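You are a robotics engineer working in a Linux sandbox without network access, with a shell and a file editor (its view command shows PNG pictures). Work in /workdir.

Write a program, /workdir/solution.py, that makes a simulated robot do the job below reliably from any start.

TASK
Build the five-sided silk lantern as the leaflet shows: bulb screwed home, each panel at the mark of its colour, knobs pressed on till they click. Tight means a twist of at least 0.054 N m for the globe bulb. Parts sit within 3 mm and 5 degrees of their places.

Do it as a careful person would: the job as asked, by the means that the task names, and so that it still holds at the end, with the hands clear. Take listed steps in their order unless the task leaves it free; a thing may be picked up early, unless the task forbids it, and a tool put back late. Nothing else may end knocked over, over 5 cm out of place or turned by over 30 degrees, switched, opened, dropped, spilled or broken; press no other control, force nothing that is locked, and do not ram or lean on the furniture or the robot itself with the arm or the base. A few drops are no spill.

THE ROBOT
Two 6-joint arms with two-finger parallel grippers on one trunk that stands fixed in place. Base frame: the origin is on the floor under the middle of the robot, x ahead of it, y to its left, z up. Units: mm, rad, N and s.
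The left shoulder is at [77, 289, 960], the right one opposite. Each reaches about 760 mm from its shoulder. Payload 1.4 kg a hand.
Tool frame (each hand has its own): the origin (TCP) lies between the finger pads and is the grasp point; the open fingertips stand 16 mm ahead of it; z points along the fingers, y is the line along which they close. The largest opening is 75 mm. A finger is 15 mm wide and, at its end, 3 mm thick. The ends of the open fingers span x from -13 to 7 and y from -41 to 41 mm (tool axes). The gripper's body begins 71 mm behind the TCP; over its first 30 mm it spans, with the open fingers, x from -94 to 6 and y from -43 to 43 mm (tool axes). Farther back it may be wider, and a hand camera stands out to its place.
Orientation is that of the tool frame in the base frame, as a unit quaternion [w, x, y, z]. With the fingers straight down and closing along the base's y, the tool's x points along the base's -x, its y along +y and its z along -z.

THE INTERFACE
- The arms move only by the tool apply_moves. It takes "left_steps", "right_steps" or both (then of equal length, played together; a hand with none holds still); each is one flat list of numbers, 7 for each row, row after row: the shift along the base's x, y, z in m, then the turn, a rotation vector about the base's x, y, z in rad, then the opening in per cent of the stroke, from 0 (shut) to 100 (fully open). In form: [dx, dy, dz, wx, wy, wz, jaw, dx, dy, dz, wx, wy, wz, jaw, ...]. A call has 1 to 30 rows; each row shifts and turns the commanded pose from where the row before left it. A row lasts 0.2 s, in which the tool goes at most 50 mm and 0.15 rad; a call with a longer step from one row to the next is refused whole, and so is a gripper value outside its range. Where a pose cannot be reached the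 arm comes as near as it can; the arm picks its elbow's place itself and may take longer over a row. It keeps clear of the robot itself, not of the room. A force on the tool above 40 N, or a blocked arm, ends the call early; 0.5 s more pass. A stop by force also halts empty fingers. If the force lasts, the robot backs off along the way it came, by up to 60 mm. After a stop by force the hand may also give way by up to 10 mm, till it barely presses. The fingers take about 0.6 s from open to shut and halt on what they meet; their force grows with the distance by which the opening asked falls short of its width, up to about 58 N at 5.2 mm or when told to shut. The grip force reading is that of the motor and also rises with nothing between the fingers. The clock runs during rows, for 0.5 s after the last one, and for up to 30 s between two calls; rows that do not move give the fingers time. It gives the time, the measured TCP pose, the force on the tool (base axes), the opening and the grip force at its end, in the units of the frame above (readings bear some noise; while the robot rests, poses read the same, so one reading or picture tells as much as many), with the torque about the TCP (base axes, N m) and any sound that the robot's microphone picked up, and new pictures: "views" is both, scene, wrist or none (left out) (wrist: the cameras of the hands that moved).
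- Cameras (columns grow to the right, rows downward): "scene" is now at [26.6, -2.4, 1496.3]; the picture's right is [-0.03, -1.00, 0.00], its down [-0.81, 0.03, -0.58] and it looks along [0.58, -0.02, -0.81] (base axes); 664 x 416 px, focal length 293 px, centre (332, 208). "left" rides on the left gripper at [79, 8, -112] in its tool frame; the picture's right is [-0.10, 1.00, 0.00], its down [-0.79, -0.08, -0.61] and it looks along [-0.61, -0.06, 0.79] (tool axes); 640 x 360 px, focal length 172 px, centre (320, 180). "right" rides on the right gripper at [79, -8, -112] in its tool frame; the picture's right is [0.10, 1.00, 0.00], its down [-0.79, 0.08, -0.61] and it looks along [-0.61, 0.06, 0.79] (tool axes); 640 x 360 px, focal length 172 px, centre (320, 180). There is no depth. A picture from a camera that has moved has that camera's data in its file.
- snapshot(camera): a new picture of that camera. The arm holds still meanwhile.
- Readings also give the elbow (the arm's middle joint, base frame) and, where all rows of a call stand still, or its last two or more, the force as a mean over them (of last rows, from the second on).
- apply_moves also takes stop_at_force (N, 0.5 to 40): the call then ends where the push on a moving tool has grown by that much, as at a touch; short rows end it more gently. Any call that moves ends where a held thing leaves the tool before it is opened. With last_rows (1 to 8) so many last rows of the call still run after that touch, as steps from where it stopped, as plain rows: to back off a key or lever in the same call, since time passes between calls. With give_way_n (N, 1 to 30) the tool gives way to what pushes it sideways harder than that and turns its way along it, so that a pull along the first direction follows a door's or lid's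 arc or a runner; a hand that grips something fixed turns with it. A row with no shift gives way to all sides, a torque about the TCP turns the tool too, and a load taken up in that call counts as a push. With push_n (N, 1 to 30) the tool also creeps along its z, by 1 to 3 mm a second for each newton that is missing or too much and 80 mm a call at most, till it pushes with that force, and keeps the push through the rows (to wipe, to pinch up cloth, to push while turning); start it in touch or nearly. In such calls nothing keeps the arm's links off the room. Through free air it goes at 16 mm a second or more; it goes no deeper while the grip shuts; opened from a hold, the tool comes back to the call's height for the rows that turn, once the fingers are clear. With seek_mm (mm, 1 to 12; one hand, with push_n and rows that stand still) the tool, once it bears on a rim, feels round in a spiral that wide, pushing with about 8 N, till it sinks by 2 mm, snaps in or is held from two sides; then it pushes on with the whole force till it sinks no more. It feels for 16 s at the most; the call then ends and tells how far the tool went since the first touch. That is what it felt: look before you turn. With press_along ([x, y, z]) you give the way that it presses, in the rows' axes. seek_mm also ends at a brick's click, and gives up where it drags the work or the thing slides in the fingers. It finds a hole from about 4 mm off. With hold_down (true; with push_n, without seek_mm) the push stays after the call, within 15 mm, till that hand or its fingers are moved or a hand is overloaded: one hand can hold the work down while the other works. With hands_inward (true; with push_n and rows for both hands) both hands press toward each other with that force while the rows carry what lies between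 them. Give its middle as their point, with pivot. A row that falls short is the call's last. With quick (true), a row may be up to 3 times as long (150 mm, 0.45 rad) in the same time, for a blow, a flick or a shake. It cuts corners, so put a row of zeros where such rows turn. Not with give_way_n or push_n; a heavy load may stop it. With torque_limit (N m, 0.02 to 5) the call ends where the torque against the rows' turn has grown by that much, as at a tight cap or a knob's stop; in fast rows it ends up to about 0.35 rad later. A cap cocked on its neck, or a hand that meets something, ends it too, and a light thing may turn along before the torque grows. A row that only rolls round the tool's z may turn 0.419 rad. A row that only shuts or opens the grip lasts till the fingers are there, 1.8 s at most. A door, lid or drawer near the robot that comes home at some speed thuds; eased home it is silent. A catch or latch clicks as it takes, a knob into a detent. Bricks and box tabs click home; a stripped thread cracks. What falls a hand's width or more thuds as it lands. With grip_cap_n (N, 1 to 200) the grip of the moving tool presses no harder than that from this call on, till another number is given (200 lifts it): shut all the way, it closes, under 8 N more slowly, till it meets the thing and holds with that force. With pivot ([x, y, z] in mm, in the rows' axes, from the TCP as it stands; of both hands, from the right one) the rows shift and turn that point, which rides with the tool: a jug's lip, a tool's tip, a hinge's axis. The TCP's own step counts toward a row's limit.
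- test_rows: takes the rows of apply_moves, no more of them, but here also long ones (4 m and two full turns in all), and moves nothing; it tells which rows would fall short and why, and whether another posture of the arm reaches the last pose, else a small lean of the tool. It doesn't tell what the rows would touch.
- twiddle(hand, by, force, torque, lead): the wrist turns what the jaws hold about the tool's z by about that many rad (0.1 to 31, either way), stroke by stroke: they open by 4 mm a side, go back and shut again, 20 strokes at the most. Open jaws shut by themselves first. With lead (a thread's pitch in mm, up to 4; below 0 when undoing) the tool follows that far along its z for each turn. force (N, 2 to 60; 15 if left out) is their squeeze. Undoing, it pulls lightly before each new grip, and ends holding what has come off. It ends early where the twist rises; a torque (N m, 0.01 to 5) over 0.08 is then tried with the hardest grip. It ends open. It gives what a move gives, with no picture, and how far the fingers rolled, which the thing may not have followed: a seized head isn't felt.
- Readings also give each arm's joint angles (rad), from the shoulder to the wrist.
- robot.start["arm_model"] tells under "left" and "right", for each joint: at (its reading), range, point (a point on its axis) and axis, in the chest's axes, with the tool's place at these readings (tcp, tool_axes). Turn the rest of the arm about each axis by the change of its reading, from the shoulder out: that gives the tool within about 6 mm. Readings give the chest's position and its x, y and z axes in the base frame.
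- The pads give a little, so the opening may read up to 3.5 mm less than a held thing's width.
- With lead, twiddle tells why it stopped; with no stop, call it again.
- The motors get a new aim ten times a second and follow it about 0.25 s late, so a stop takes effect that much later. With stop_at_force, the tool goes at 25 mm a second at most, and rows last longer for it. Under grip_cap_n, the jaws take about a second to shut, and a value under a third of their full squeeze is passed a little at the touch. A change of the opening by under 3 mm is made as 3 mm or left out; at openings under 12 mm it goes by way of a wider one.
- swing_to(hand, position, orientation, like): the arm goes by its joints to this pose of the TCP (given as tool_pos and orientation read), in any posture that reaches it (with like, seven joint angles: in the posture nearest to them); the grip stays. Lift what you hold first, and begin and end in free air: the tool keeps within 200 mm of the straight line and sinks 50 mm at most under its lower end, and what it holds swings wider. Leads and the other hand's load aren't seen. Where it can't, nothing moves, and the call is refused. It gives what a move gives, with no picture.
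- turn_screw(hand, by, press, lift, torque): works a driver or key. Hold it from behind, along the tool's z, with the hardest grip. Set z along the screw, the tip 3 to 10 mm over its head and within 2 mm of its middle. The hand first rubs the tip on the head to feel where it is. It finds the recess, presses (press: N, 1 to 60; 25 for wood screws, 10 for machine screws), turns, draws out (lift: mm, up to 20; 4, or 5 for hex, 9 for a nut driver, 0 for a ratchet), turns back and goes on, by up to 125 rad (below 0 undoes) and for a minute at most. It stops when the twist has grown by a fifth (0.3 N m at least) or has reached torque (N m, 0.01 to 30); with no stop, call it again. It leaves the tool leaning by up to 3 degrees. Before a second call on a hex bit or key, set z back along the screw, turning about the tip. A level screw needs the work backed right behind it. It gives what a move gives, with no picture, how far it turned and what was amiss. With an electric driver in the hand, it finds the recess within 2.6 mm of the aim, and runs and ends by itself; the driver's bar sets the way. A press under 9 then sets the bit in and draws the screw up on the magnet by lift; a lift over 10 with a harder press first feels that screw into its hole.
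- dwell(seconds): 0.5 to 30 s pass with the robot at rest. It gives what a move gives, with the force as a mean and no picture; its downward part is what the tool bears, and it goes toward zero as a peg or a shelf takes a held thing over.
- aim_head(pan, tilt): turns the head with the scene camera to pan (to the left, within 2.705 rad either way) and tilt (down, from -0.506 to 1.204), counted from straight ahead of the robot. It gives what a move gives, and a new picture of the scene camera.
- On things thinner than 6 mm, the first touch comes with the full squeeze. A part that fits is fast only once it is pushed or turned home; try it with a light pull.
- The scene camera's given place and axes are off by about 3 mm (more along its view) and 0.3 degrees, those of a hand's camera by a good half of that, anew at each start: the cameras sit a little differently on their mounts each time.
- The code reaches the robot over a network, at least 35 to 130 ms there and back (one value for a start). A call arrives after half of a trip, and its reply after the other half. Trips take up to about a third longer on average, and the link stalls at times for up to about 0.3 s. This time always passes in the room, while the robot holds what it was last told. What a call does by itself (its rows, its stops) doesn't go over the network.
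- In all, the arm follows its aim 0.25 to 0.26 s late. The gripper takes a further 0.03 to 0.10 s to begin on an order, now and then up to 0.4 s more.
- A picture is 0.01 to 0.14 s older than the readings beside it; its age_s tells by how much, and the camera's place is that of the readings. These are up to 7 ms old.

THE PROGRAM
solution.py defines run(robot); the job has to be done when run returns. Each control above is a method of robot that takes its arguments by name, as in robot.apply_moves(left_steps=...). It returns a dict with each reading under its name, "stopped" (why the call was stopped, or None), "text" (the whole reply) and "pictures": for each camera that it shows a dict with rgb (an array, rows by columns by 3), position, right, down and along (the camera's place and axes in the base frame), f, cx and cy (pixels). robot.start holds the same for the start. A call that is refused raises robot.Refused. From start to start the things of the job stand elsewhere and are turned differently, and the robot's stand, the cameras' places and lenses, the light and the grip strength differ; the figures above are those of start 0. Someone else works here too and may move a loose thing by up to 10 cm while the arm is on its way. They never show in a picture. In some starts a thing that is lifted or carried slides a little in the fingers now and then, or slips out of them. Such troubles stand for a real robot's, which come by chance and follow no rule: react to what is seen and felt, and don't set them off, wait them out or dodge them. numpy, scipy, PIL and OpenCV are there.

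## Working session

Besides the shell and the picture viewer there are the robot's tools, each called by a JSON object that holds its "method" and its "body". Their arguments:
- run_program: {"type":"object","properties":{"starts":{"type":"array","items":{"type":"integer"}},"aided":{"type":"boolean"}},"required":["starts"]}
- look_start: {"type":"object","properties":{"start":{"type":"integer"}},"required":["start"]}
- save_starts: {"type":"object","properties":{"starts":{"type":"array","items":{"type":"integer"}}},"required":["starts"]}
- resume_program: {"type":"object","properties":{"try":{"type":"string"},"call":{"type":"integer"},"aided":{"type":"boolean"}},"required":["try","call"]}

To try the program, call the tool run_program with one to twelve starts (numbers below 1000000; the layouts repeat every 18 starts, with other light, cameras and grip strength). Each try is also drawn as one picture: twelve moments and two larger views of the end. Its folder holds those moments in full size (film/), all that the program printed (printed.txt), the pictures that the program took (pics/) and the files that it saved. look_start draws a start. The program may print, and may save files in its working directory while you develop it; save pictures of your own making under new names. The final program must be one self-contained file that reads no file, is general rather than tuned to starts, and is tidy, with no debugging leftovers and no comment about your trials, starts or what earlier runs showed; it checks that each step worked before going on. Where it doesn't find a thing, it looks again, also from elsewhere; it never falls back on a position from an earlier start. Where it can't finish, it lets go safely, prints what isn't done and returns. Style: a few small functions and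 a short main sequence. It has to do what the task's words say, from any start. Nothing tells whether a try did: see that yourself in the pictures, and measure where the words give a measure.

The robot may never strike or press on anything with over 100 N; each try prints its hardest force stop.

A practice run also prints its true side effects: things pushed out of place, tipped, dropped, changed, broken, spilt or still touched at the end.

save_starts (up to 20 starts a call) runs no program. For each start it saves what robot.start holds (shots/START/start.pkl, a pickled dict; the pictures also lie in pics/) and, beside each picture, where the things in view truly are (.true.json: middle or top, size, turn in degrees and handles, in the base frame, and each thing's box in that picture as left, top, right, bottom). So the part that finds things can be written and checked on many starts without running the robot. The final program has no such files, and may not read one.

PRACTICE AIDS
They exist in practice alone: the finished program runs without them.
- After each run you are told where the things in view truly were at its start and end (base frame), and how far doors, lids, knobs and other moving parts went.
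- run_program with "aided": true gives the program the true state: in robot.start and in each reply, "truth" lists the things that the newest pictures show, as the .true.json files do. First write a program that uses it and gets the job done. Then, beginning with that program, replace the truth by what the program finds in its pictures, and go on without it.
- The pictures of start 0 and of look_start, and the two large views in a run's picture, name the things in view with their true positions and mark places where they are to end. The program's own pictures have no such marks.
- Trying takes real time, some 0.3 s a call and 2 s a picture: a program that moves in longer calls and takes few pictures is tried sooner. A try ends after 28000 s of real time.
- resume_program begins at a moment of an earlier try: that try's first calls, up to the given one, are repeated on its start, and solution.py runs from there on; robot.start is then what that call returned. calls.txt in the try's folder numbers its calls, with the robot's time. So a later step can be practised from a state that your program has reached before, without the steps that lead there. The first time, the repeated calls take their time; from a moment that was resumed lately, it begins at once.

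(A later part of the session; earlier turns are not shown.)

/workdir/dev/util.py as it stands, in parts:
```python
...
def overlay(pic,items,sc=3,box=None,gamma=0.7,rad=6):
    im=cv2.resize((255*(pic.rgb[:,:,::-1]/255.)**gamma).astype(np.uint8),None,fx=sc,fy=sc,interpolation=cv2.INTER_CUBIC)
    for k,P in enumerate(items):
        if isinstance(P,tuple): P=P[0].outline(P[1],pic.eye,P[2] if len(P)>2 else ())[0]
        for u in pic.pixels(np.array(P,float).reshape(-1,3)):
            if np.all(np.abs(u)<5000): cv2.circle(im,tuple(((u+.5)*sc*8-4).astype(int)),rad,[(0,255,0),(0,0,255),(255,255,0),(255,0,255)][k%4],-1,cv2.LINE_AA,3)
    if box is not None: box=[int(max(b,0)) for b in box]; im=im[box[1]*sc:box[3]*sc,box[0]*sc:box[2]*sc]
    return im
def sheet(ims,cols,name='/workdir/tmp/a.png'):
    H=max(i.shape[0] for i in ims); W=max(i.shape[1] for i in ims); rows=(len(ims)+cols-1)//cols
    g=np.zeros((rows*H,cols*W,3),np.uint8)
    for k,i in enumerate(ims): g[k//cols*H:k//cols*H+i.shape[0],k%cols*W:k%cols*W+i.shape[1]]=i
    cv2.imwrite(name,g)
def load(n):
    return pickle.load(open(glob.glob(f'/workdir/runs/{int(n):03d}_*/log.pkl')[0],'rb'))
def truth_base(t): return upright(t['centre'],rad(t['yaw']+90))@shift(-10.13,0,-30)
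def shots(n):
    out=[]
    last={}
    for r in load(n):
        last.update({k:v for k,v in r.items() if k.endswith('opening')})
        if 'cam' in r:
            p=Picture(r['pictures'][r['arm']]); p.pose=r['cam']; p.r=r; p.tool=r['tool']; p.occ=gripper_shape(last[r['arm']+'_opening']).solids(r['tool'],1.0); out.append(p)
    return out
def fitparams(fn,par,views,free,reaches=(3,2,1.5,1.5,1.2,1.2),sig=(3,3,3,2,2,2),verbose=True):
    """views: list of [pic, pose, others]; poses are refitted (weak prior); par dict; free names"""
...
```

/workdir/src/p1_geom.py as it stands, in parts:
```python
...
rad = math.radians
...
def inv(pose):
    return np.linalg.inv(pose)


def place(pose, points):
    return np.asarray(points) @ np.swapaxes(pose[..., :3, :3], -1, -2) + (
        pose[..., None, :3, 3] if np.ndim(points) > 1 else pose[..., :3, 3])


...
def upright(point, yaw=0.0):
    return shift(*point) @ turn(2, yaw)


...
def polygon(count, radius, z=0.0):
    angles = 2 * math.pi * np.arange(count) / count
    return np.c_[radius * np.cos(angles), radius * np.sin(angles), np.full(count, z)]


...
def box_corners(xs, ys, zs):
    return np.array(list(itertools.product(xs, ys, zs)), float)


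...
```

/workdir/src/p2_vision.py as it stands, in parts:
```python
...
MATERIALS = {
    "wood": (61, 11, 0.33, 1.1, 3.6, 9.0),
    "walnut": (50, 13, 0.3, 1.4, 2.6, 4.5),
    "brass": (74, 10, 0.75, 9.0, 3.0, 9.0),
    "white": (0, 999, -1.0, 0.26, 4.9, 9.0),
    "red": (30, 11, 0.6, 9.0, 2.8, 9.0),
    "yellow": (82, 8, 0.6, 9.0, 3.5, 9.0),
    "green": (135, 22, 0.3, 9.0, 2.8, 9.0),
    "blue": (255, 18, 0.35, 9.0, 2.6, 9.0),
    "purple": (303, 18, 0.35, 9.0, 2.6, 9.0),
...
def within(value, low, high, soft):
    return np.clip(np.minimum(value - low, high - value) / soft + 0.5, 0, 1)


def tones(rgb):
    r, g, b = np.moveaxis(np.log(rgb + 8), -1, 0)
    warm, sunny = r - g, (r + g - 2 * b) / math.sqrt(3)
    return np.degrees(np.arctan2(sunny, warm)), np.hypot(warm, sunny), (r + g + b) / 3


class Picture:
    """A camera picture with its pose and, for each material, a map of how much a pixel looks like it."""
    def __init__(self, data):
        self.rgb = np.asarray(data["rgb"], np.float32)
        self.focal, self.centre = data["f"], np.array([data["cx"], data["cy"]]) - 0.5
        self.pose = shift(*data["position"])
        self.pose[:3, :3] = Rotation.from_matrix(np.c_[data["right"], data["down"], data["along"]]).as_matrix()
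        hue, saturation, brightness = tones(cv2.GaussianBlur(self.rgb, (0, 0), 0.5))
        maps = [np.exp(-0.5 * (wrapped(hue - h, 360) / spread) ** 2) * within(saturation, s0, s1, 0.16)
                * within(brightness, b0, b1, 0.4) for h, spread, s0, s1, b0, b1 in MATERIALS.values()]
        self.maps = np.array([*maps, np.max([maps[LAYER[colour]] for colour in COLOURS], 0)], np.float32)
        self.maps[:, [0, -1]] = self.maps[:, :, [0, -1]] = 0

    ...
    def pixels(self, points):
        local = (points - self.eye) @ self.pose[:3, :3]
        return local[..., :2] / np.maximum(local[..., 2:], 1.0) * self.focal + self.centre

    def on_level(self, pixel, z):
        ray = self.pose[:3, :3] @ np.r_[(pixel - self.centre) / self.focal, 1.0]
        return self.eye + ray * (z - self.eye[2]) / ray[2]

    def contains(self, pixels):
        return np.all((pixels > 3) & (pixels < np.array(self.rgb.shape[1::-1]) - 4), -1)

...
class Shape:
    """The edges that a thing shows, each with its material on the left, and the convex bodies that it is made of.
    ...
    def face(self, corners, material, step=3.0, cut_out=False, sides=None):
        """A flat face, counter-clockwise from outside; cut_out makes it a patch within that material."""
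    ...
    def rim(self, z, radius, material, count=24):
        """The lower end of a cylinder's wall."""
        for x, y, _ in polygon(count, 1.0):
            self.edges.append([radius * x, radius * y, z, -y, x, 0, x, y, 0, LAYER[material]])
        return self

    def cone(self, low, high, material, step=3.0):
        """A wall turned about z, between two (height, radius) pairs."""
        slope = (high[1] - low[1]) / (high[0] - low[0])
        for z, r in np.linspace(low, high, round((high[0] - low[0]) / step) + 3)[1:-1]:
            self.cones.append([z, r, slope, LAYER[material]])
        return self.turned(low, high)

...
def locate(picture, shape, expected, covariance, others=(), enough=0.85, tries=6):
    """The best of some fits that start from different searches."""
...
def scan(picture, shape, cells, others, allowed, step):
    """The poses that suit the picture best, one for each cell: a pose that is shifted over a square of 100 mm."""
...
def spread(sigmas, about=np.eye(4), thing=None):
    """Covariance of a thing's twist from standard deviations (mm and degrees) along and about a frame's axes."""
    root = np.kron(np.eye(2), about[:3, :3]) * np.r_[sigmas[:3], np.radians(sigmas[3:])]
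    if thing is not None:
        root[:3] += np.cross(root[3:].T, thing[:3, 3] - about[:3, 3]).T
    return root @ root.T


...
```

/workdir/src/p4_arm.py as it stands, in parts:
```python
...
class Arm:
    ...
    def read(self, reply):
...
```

View /workdir/tmp/a.png

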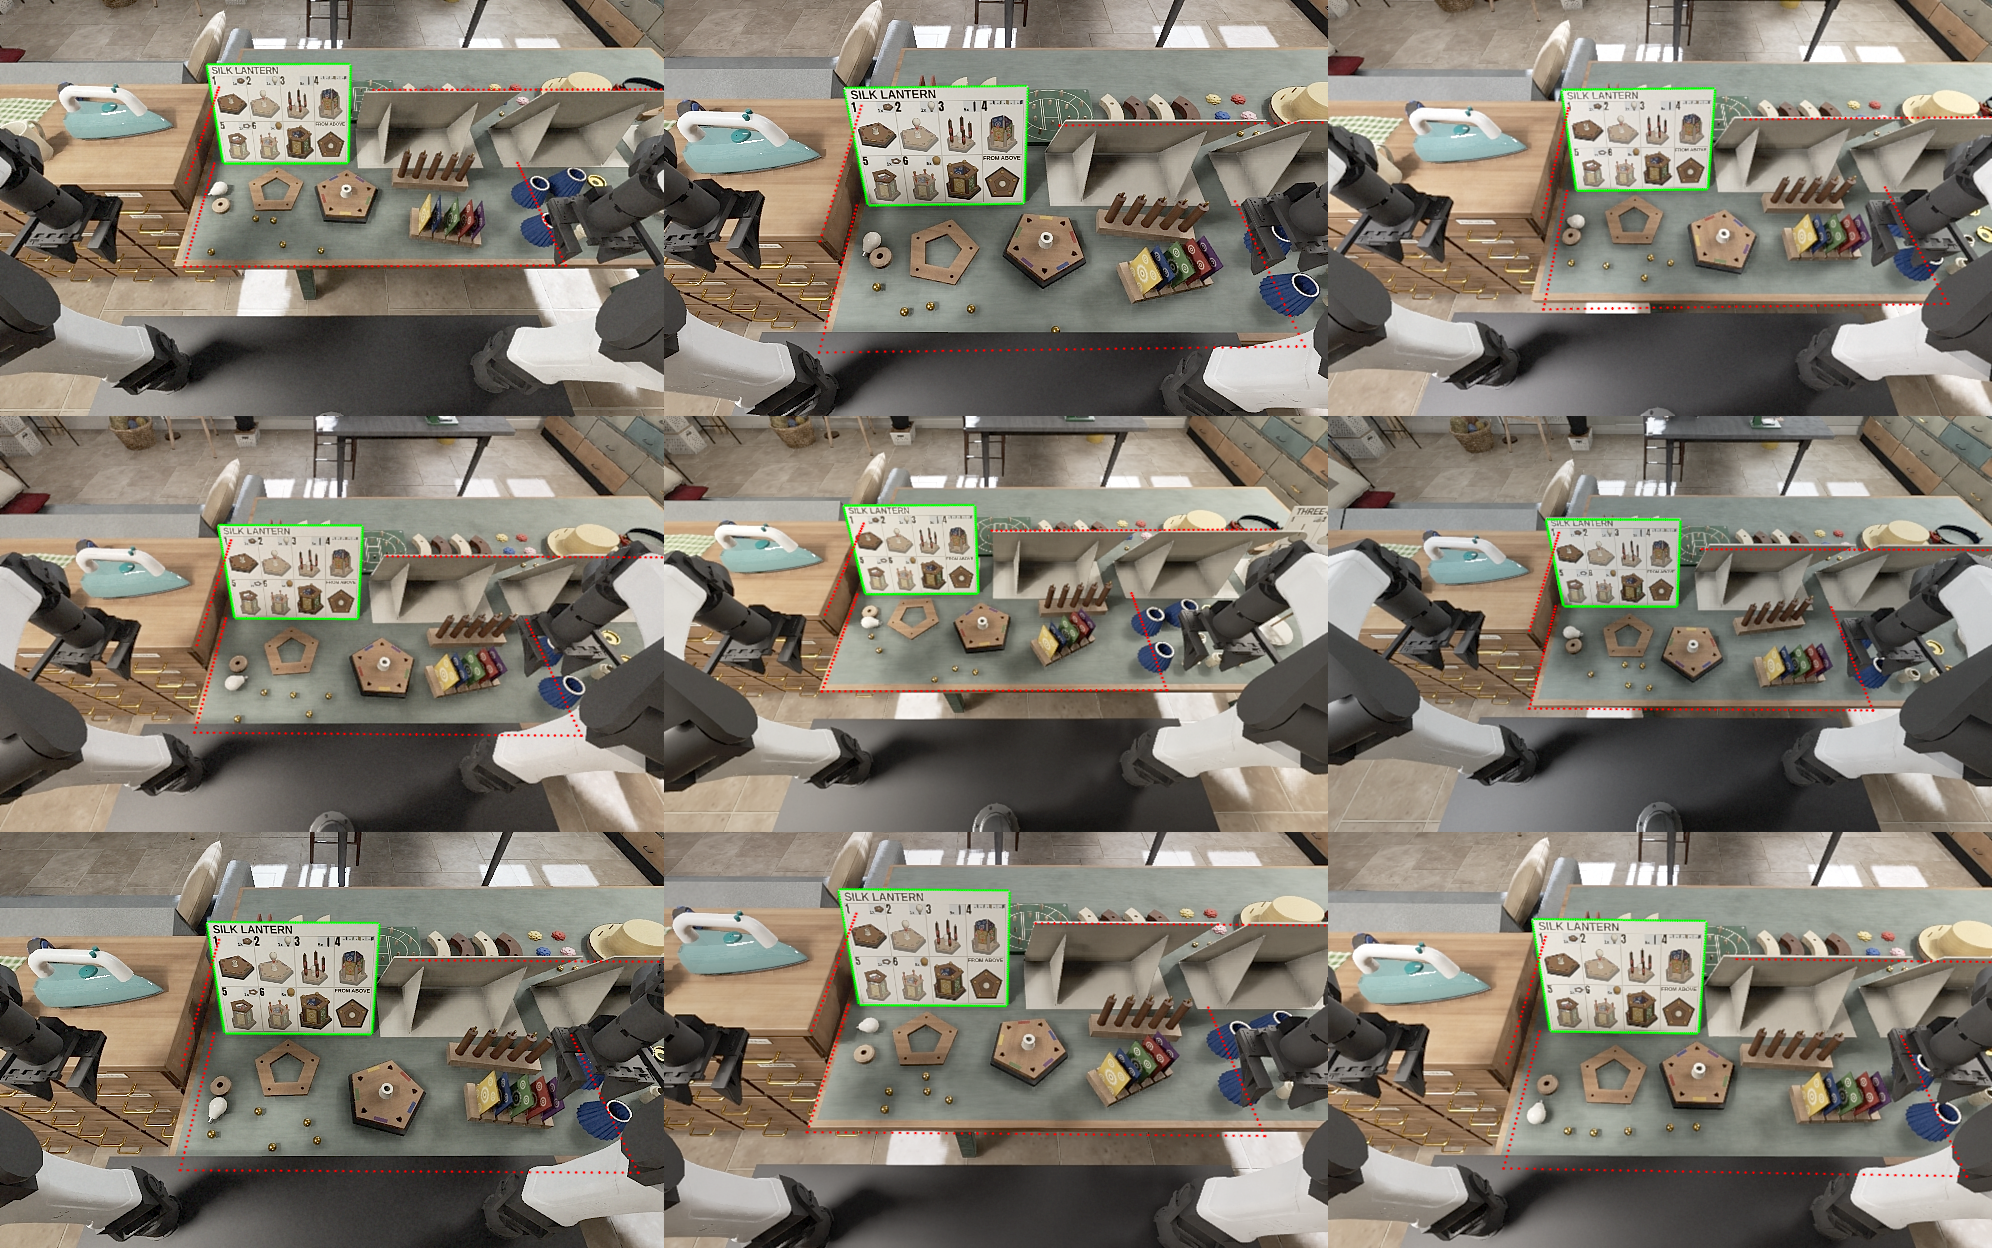

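```bash
cd /workdir/dev; cat > a31.py <<'EOF'
from util import *
for s in range(18):
    st=pickle.load(open(f'/workdir/shots/{s}/start.pkl','rb')); T=json.load(open(f'/workdir/shots/{s}/pics/000_scene.true.json'))['things']
    B=truth_base([t for t in T if 'base' in t['name']][0]); out=[]
    for c in ('scene','left','right'):
        p=Picture(st['pictures'][c]); L=np.log(cv2.blur(p.rgb,(3,3))+8)
        pts=B[:3,3]+box_corners(np.arange(-160,100,8),np.arange(-450,300,8),[0]); px=p.pixels(pts); px=px[p.contains(px)].round().astype(int); v=L[px[:,1],px[:,0]]
        h,sa,br=tones(np.exp(v)-8); k=(sa<0.25)&(br>3.9)&(v[:,1]>v[:,0]); m=np.median(v[k],0) if k.sum()>50 else np.zeros(3)
        out.append('%s n%4d br %.2f (%.2f..%.2f) rg %.3f bg %.3f med %.2f'%(c[0],k.sum(),m.mean(),*np.percentile(br[k] if k.any() else [0],(10,90)),np.median(v[k,0]-v[k,1]),np.median(v[k,2]-v[k,1]),np.percentile(L.mean(2),80)))
    print(s,' | '.join(out))
EOF
python a31.py 2>/dev/null
```

```text
0 s n1267 br 4.52 (4.10..4.92) rg -0.049 bg -0.103 med 5.00 | l n1155 br 4.68 (4.17..4.96) rg -0.037 bg -0.103 med 5.04 | r n1079 br 4.57 (4.10..4.88) rg -0.042 bg -0.103 med 4.99
1 s n1222 br 4.55 (4.08..4.85) rg -0.049 bg -0.081 med 4.94 | l n1385 br 4.60 (4.12..4.87) rg -0.040 bg -0.076 med 4.91 | r n1270 br 4.74 (4.19..5.01) rg -0.044 bg -0.081 med 4.92
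2 s n1367 br 4.73 (4.14..4.98) rg -0.055 bg -0.068 med 5.08 | l n1549 br 4.97 (4.25..5.17) rg -0.036 bg -0.075 med 5.22 | r n1487 br 4.72 (4.18..4.95) rg -0.076 bg -0.054 med 5.04
3 s n1440 br 4.65 (4.14..4.91) rg -0.020 bg -0.119 med 4.97 | l n1480 br 4.78 (4.30..4.98) rg -0.034 bg -0.121 med 5.01 | r n1524 br 4.75 (4.35..5.02) rg -0.036 bg -0.121 med 5.01
4 s n1636 br 4.66 (4.32..4.98) rg -0.033 bg -0.115 med 5.06 | l n 514 br 4.84 (4.40..4.98) rg -0.005 bg -0.124 med 5.01 | r n1370 br 4.67 (4.38..5.04) rg -0.015 bg -0.118 med 5.06
5 s n1254 br 4.42 (4.01..4.79) rg -0.078 bg -0.056 med 4.90 | l n1639 br 4.57 (4.14..4.90) rg -0.073 bg -0.103 med 4.95 | r n1399 br 4.44 (4.05..4.78) rg -0.071 bg -0.063 med 4.78
6 s n1326 br 4.42 (4.05..4.82) rg -0.049 bg -0.108 med 4.88 | l n1434 br 4.67 (4.20..5.00) rg -0.040 bg -0.120 med 4.98 | r n1126 br 4.72 (4.25..5.09) rg -0.011 bg -0.114 med 5.00
7 s n1391 br 4.61 (4.12..4.85) rg -0.037 bg -0.092 med 5.01 | l n1168 br 4.63 (4.23..4.83) rg -0.021 bg -0.095 med 4.90 | r n1456 br 4.77 (4.24..5.01) rg -0.040 bg -0.093 med 5.04
8 s n1284 br 4.53 (4.14..4.94) rg -0.040 bg -0.098 med 5.07 | l n1236 br 4.42 (4.04..4.76) rg -0.048 bg -0.092 med 4.78 | r n1459 br 4.66 (4.22..5.05) rg -0.025 bg -0.099 med 4.99
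9 s n1399 br 4.63 (4.08..4.94) rg -0.017 bg -0.115 med 5.01 | l n  70 br 4.39 (4.06..4.92) rg -0.004 bg -0.154 med 5.03 | r n   3 br 0.00 (4.33..4.35) rg -0.020 bg 0.158 med 4.95
10 s n1403 br 4.68 (4.23..4.93) rg -0.030 bg -0.094 med 5.02 | l n1180 br 4.83 (4.28..5.01) rg -0.034 bg -0.099 med 5.02 | r n1463 br 4.61 (4.15..4.86) rg -0.060 bg -0.087 med 4.87
11 s n 245 br 4.61 (4.18..4.95) rg -0.004 bg -0.149 med 5.03 | l n 105 br 4.72 (4.17..4.83) rg -0.003 bg -0.158 med 4.86 | r n 226 br 4.46 (4.09..4.85) rg -0.004 bg -0.158 med 4.91
12 s n1723 br 4.61 (4.13..4.86) rg -0.042 bg -0.107 med 4.97 | l n 328 br 4.66 (4.12..4.86) rg -0.006 bg -0.125 med 4.88 | r n 816 br 4.67 (4.25..4.96) rg -0.006 bg -0.121 med 4.92
13 s n1561 br 4.56 (4.05..4.89) rg -0.086 bg -0.048 med 5.00 | l n1226 br 4.62 (4.16..4.90) rg -0.034 bg -0.089 med 4.89 | r n1374 br 4.52 (4.18..4.86) rg -0.030 bg -0.084 med 4.97
14 s n1387 br 4.63 (4.05..4.86) rg -0.016 bg -0.112 med 4.96 | l n1174 br 4.67 (4.09..4.82) rg -0.022 bg -0.111 med 4.86 | r n1518 br 4.61 (4.04..4.91) rg -0.027 bg -0.102 med 4.87
15 s n1412 br 4.58 (4.10..4.86) rg -0.042 bg -0.110 med 4.94 | l n1441 br 4.69 (4.16..4.99) rg -0.027 bg -0.123 med 4.99 | r n1377 br 4.72 (4.08..5.03) rg -0.029 bg -0.110 med 4.94
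16 s n1310 br 4.51 (4.10..4.94) rg -0.049 bg -0.066 med 5.05 | l n1375 br 4.63 (4.20..4.99) rg -0.046 bg -0.085 med 5.05 | r n1194 br 4.65 (4.23..5.02) rg -0.030 bg -0.114 med 5.02
17 s n 918 br 4.52 (4.15..4.87) rg -0.012 bg -0.121 med 4.99 | l n 807 br 4.87 (4.19..4.99) rg -0.010 bg -0.129 med 5.05 | r n 973 br 4.46 (4.19..4.99) rg -0.026 bg -0.107 med 5.02
```

```bash
cd /workdir; python - <<'EOF'
import pickle
for r in pickle.load(open('runs/018_start1/log.pkl','rb'))[-3:]:
    for t in r.get('truth') or []:
        if 'holder' in t['name']: print(t)
print([k for k in r if k not in('pictures','truth')])
s=open('src/p2_vision.py').read()
s=s.replace('"wood": (61, 11, 0.33, 1.1, 3.6, 9.0)','"wood": (61, 11, 0.27, 1.1, 3.7, 9.0)').replace('"walnut": (50, 13, 0.3, 1.4, 2.6, 4.5)','"walnut": (50, 13, 0.3, 1.4, 2.4, 4.3)')
s=s.replace('"white": (0, 999, -1.0, 0.26, 4.9, 9.0)','"white": (0, 999, -1.0, 0.26, 4.85, 9.0)').replace('within(brightness, b0, b1, 0.4)','within(brightness, b0, b1, 0.8)')
s=s.replace('0.75, 9.0, 3.0, 9.0)','0.75, 9.0, 2.8, 9.0)').replace('0.6, 9.0, 2.8, 9.0)','0.6, 9.0, 2.6, 9.0)').replace('0.6, 9.0, 3.5, 9.0)','0.6, 9.0, 3.3, 9.0)').replace('0.3, 9.0, 2.8, 9.0)','0.3, 9.0, 2.6, 9.0)').replace('0.35, 9.0, 2.6, 9.0)','0.35, 9.0, 2.4, 9.0)')
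open('src/p2_vision.py','w').write(s)
EOF
cd dev; cat > a32.py <<'EOF'
from util import *
# lampshade places in the leaflet frame; holder size
LEAFLET=Shape().face([[0,0,0],[0,-425,0],[155,-425,260],[155,0,260]],"white",6)
for s,pp in ((4,[(802,937-600),(868,918-600),(820,1005-600)]),(0,[(898,307),(972,290)])):
    Lg=pickle.load(open(f'/workdir/runs/021_start{s}/log.pkl','rb')); p=Picture(Lg[3]['pictures']['scene'])
    cells=[upright((x,y,740),rad(a)) for x in range(450,800,100) for y in range(150,650,100) for a in range(-12,13,6)]
    f=locate(p,LEAFLET,scan(p,LEAFLET,cells,(),lambda q: q[:,0]>0,10)[0],spread((8,8,.3,.1,1,3)),enough=.7)
    for u,v in pp:
        print(s,[place(inv(f.pose),p.on_level(np.array([u/2+90,v/2+30]),z)) for z in (820,840,860)])
print([ (t['name'],t['size']) for t in Lg[4]['truth']][-6:])
S={p.r['n']:p for p in shots(15)}
def holder(rb,rt,h,ri): return Shape().face(polygon(24,ri,h),"wood",cut_out=True).cone((0,rb),(h,rt),"wood").rim(0,rb,"wood").face(polygon(24,rt,h),"wood",9)
views=[]
for n in (6,8,10,16):
    p=S[n]; sh=holder(27,24,18,7.5); f=locate(p,sh,upright((356,285,740)),spread((10,10,3,1,1,.1)),p.occ); print(f.share); views.append([p,f.pose,p.occ])
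par=fitparams(holder,dict(rb=27,rt=24,h=18,ri=7.5),views,['rb','rt','ri'])
sheet([overlay(v[0],[(holder(**par),v[1])],5,(*(v[0].pixels(v[1][:3,3])-45),*(v[0].pixels(v[1][:3,3])+45))) for v in views],4)
EOF
python a32.py
```

```text
['stopped', 'text', 'time', 'left_tool_pos', 'left_orientation', 'left_wrist_force', 'left_wrist_torque', 'left_opening', 'left_grip_force', 'left_joint angles', 'left_elbow', 'right_tool_pos', 'right_orientation', 'right_wrist_force', 'right_wrist_torque', 'right_opening', 'right_grip_force', 'right_joint angles', 'right_elbow', "right joints allow a turn about the tool's z of", 'chest position', 'chest axes', 'head pan, tilt', 'call', 'kw', 'n']
4 [array([-151.81, -998.28,   78.04]), array([-165.42, -983.21,   98.2 ]), array([-179.03, -968.14,  118.36])]
4 [array([ -114.51, -1118.58,    77.39]), array([ -129.23, -1099.93,    97.57]), array([ -143.95, -1081.29,   117.75])]
4 [array([-272.69, -983.79,   79.11]), array([-282.7 , -969.15,   99.24]), array([-292.72, -954.51,  119.37])]
0 [array([-152.66, -967.48,   78.86]), array([-168.14, -949.61,   98.67]), array([-183.62, -931.74,  118.49])]
0 [array([ -121.67, -1088.62,    79.27]), array([ -138.07, -1067.15,    99.07]), array([ -154.48, -1045.68,   118.87])]
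[('purple silk panel', [74.0, 4.0, 110.0]), ('five-sided crown ring', [177.0, 168.0, 10.0]), ('globe bulb', [41.0, 41.0, 65.0]), ('brass ball knob', [20.0, 20.0, 20.0]), ('brass ball knob', [20.0, 20.0, 20.0]), ('brass ball knob', [20.0, 20.0, 20.0])]
0.7391304347826086
0.6984126984126984
0.6666666666666666
0.6470588235294118
{'rb': (25.42, 0.26), 'rt': (24.53, 0.22), 'ri': (7.36, 0.08)} 194 270 0.22
```

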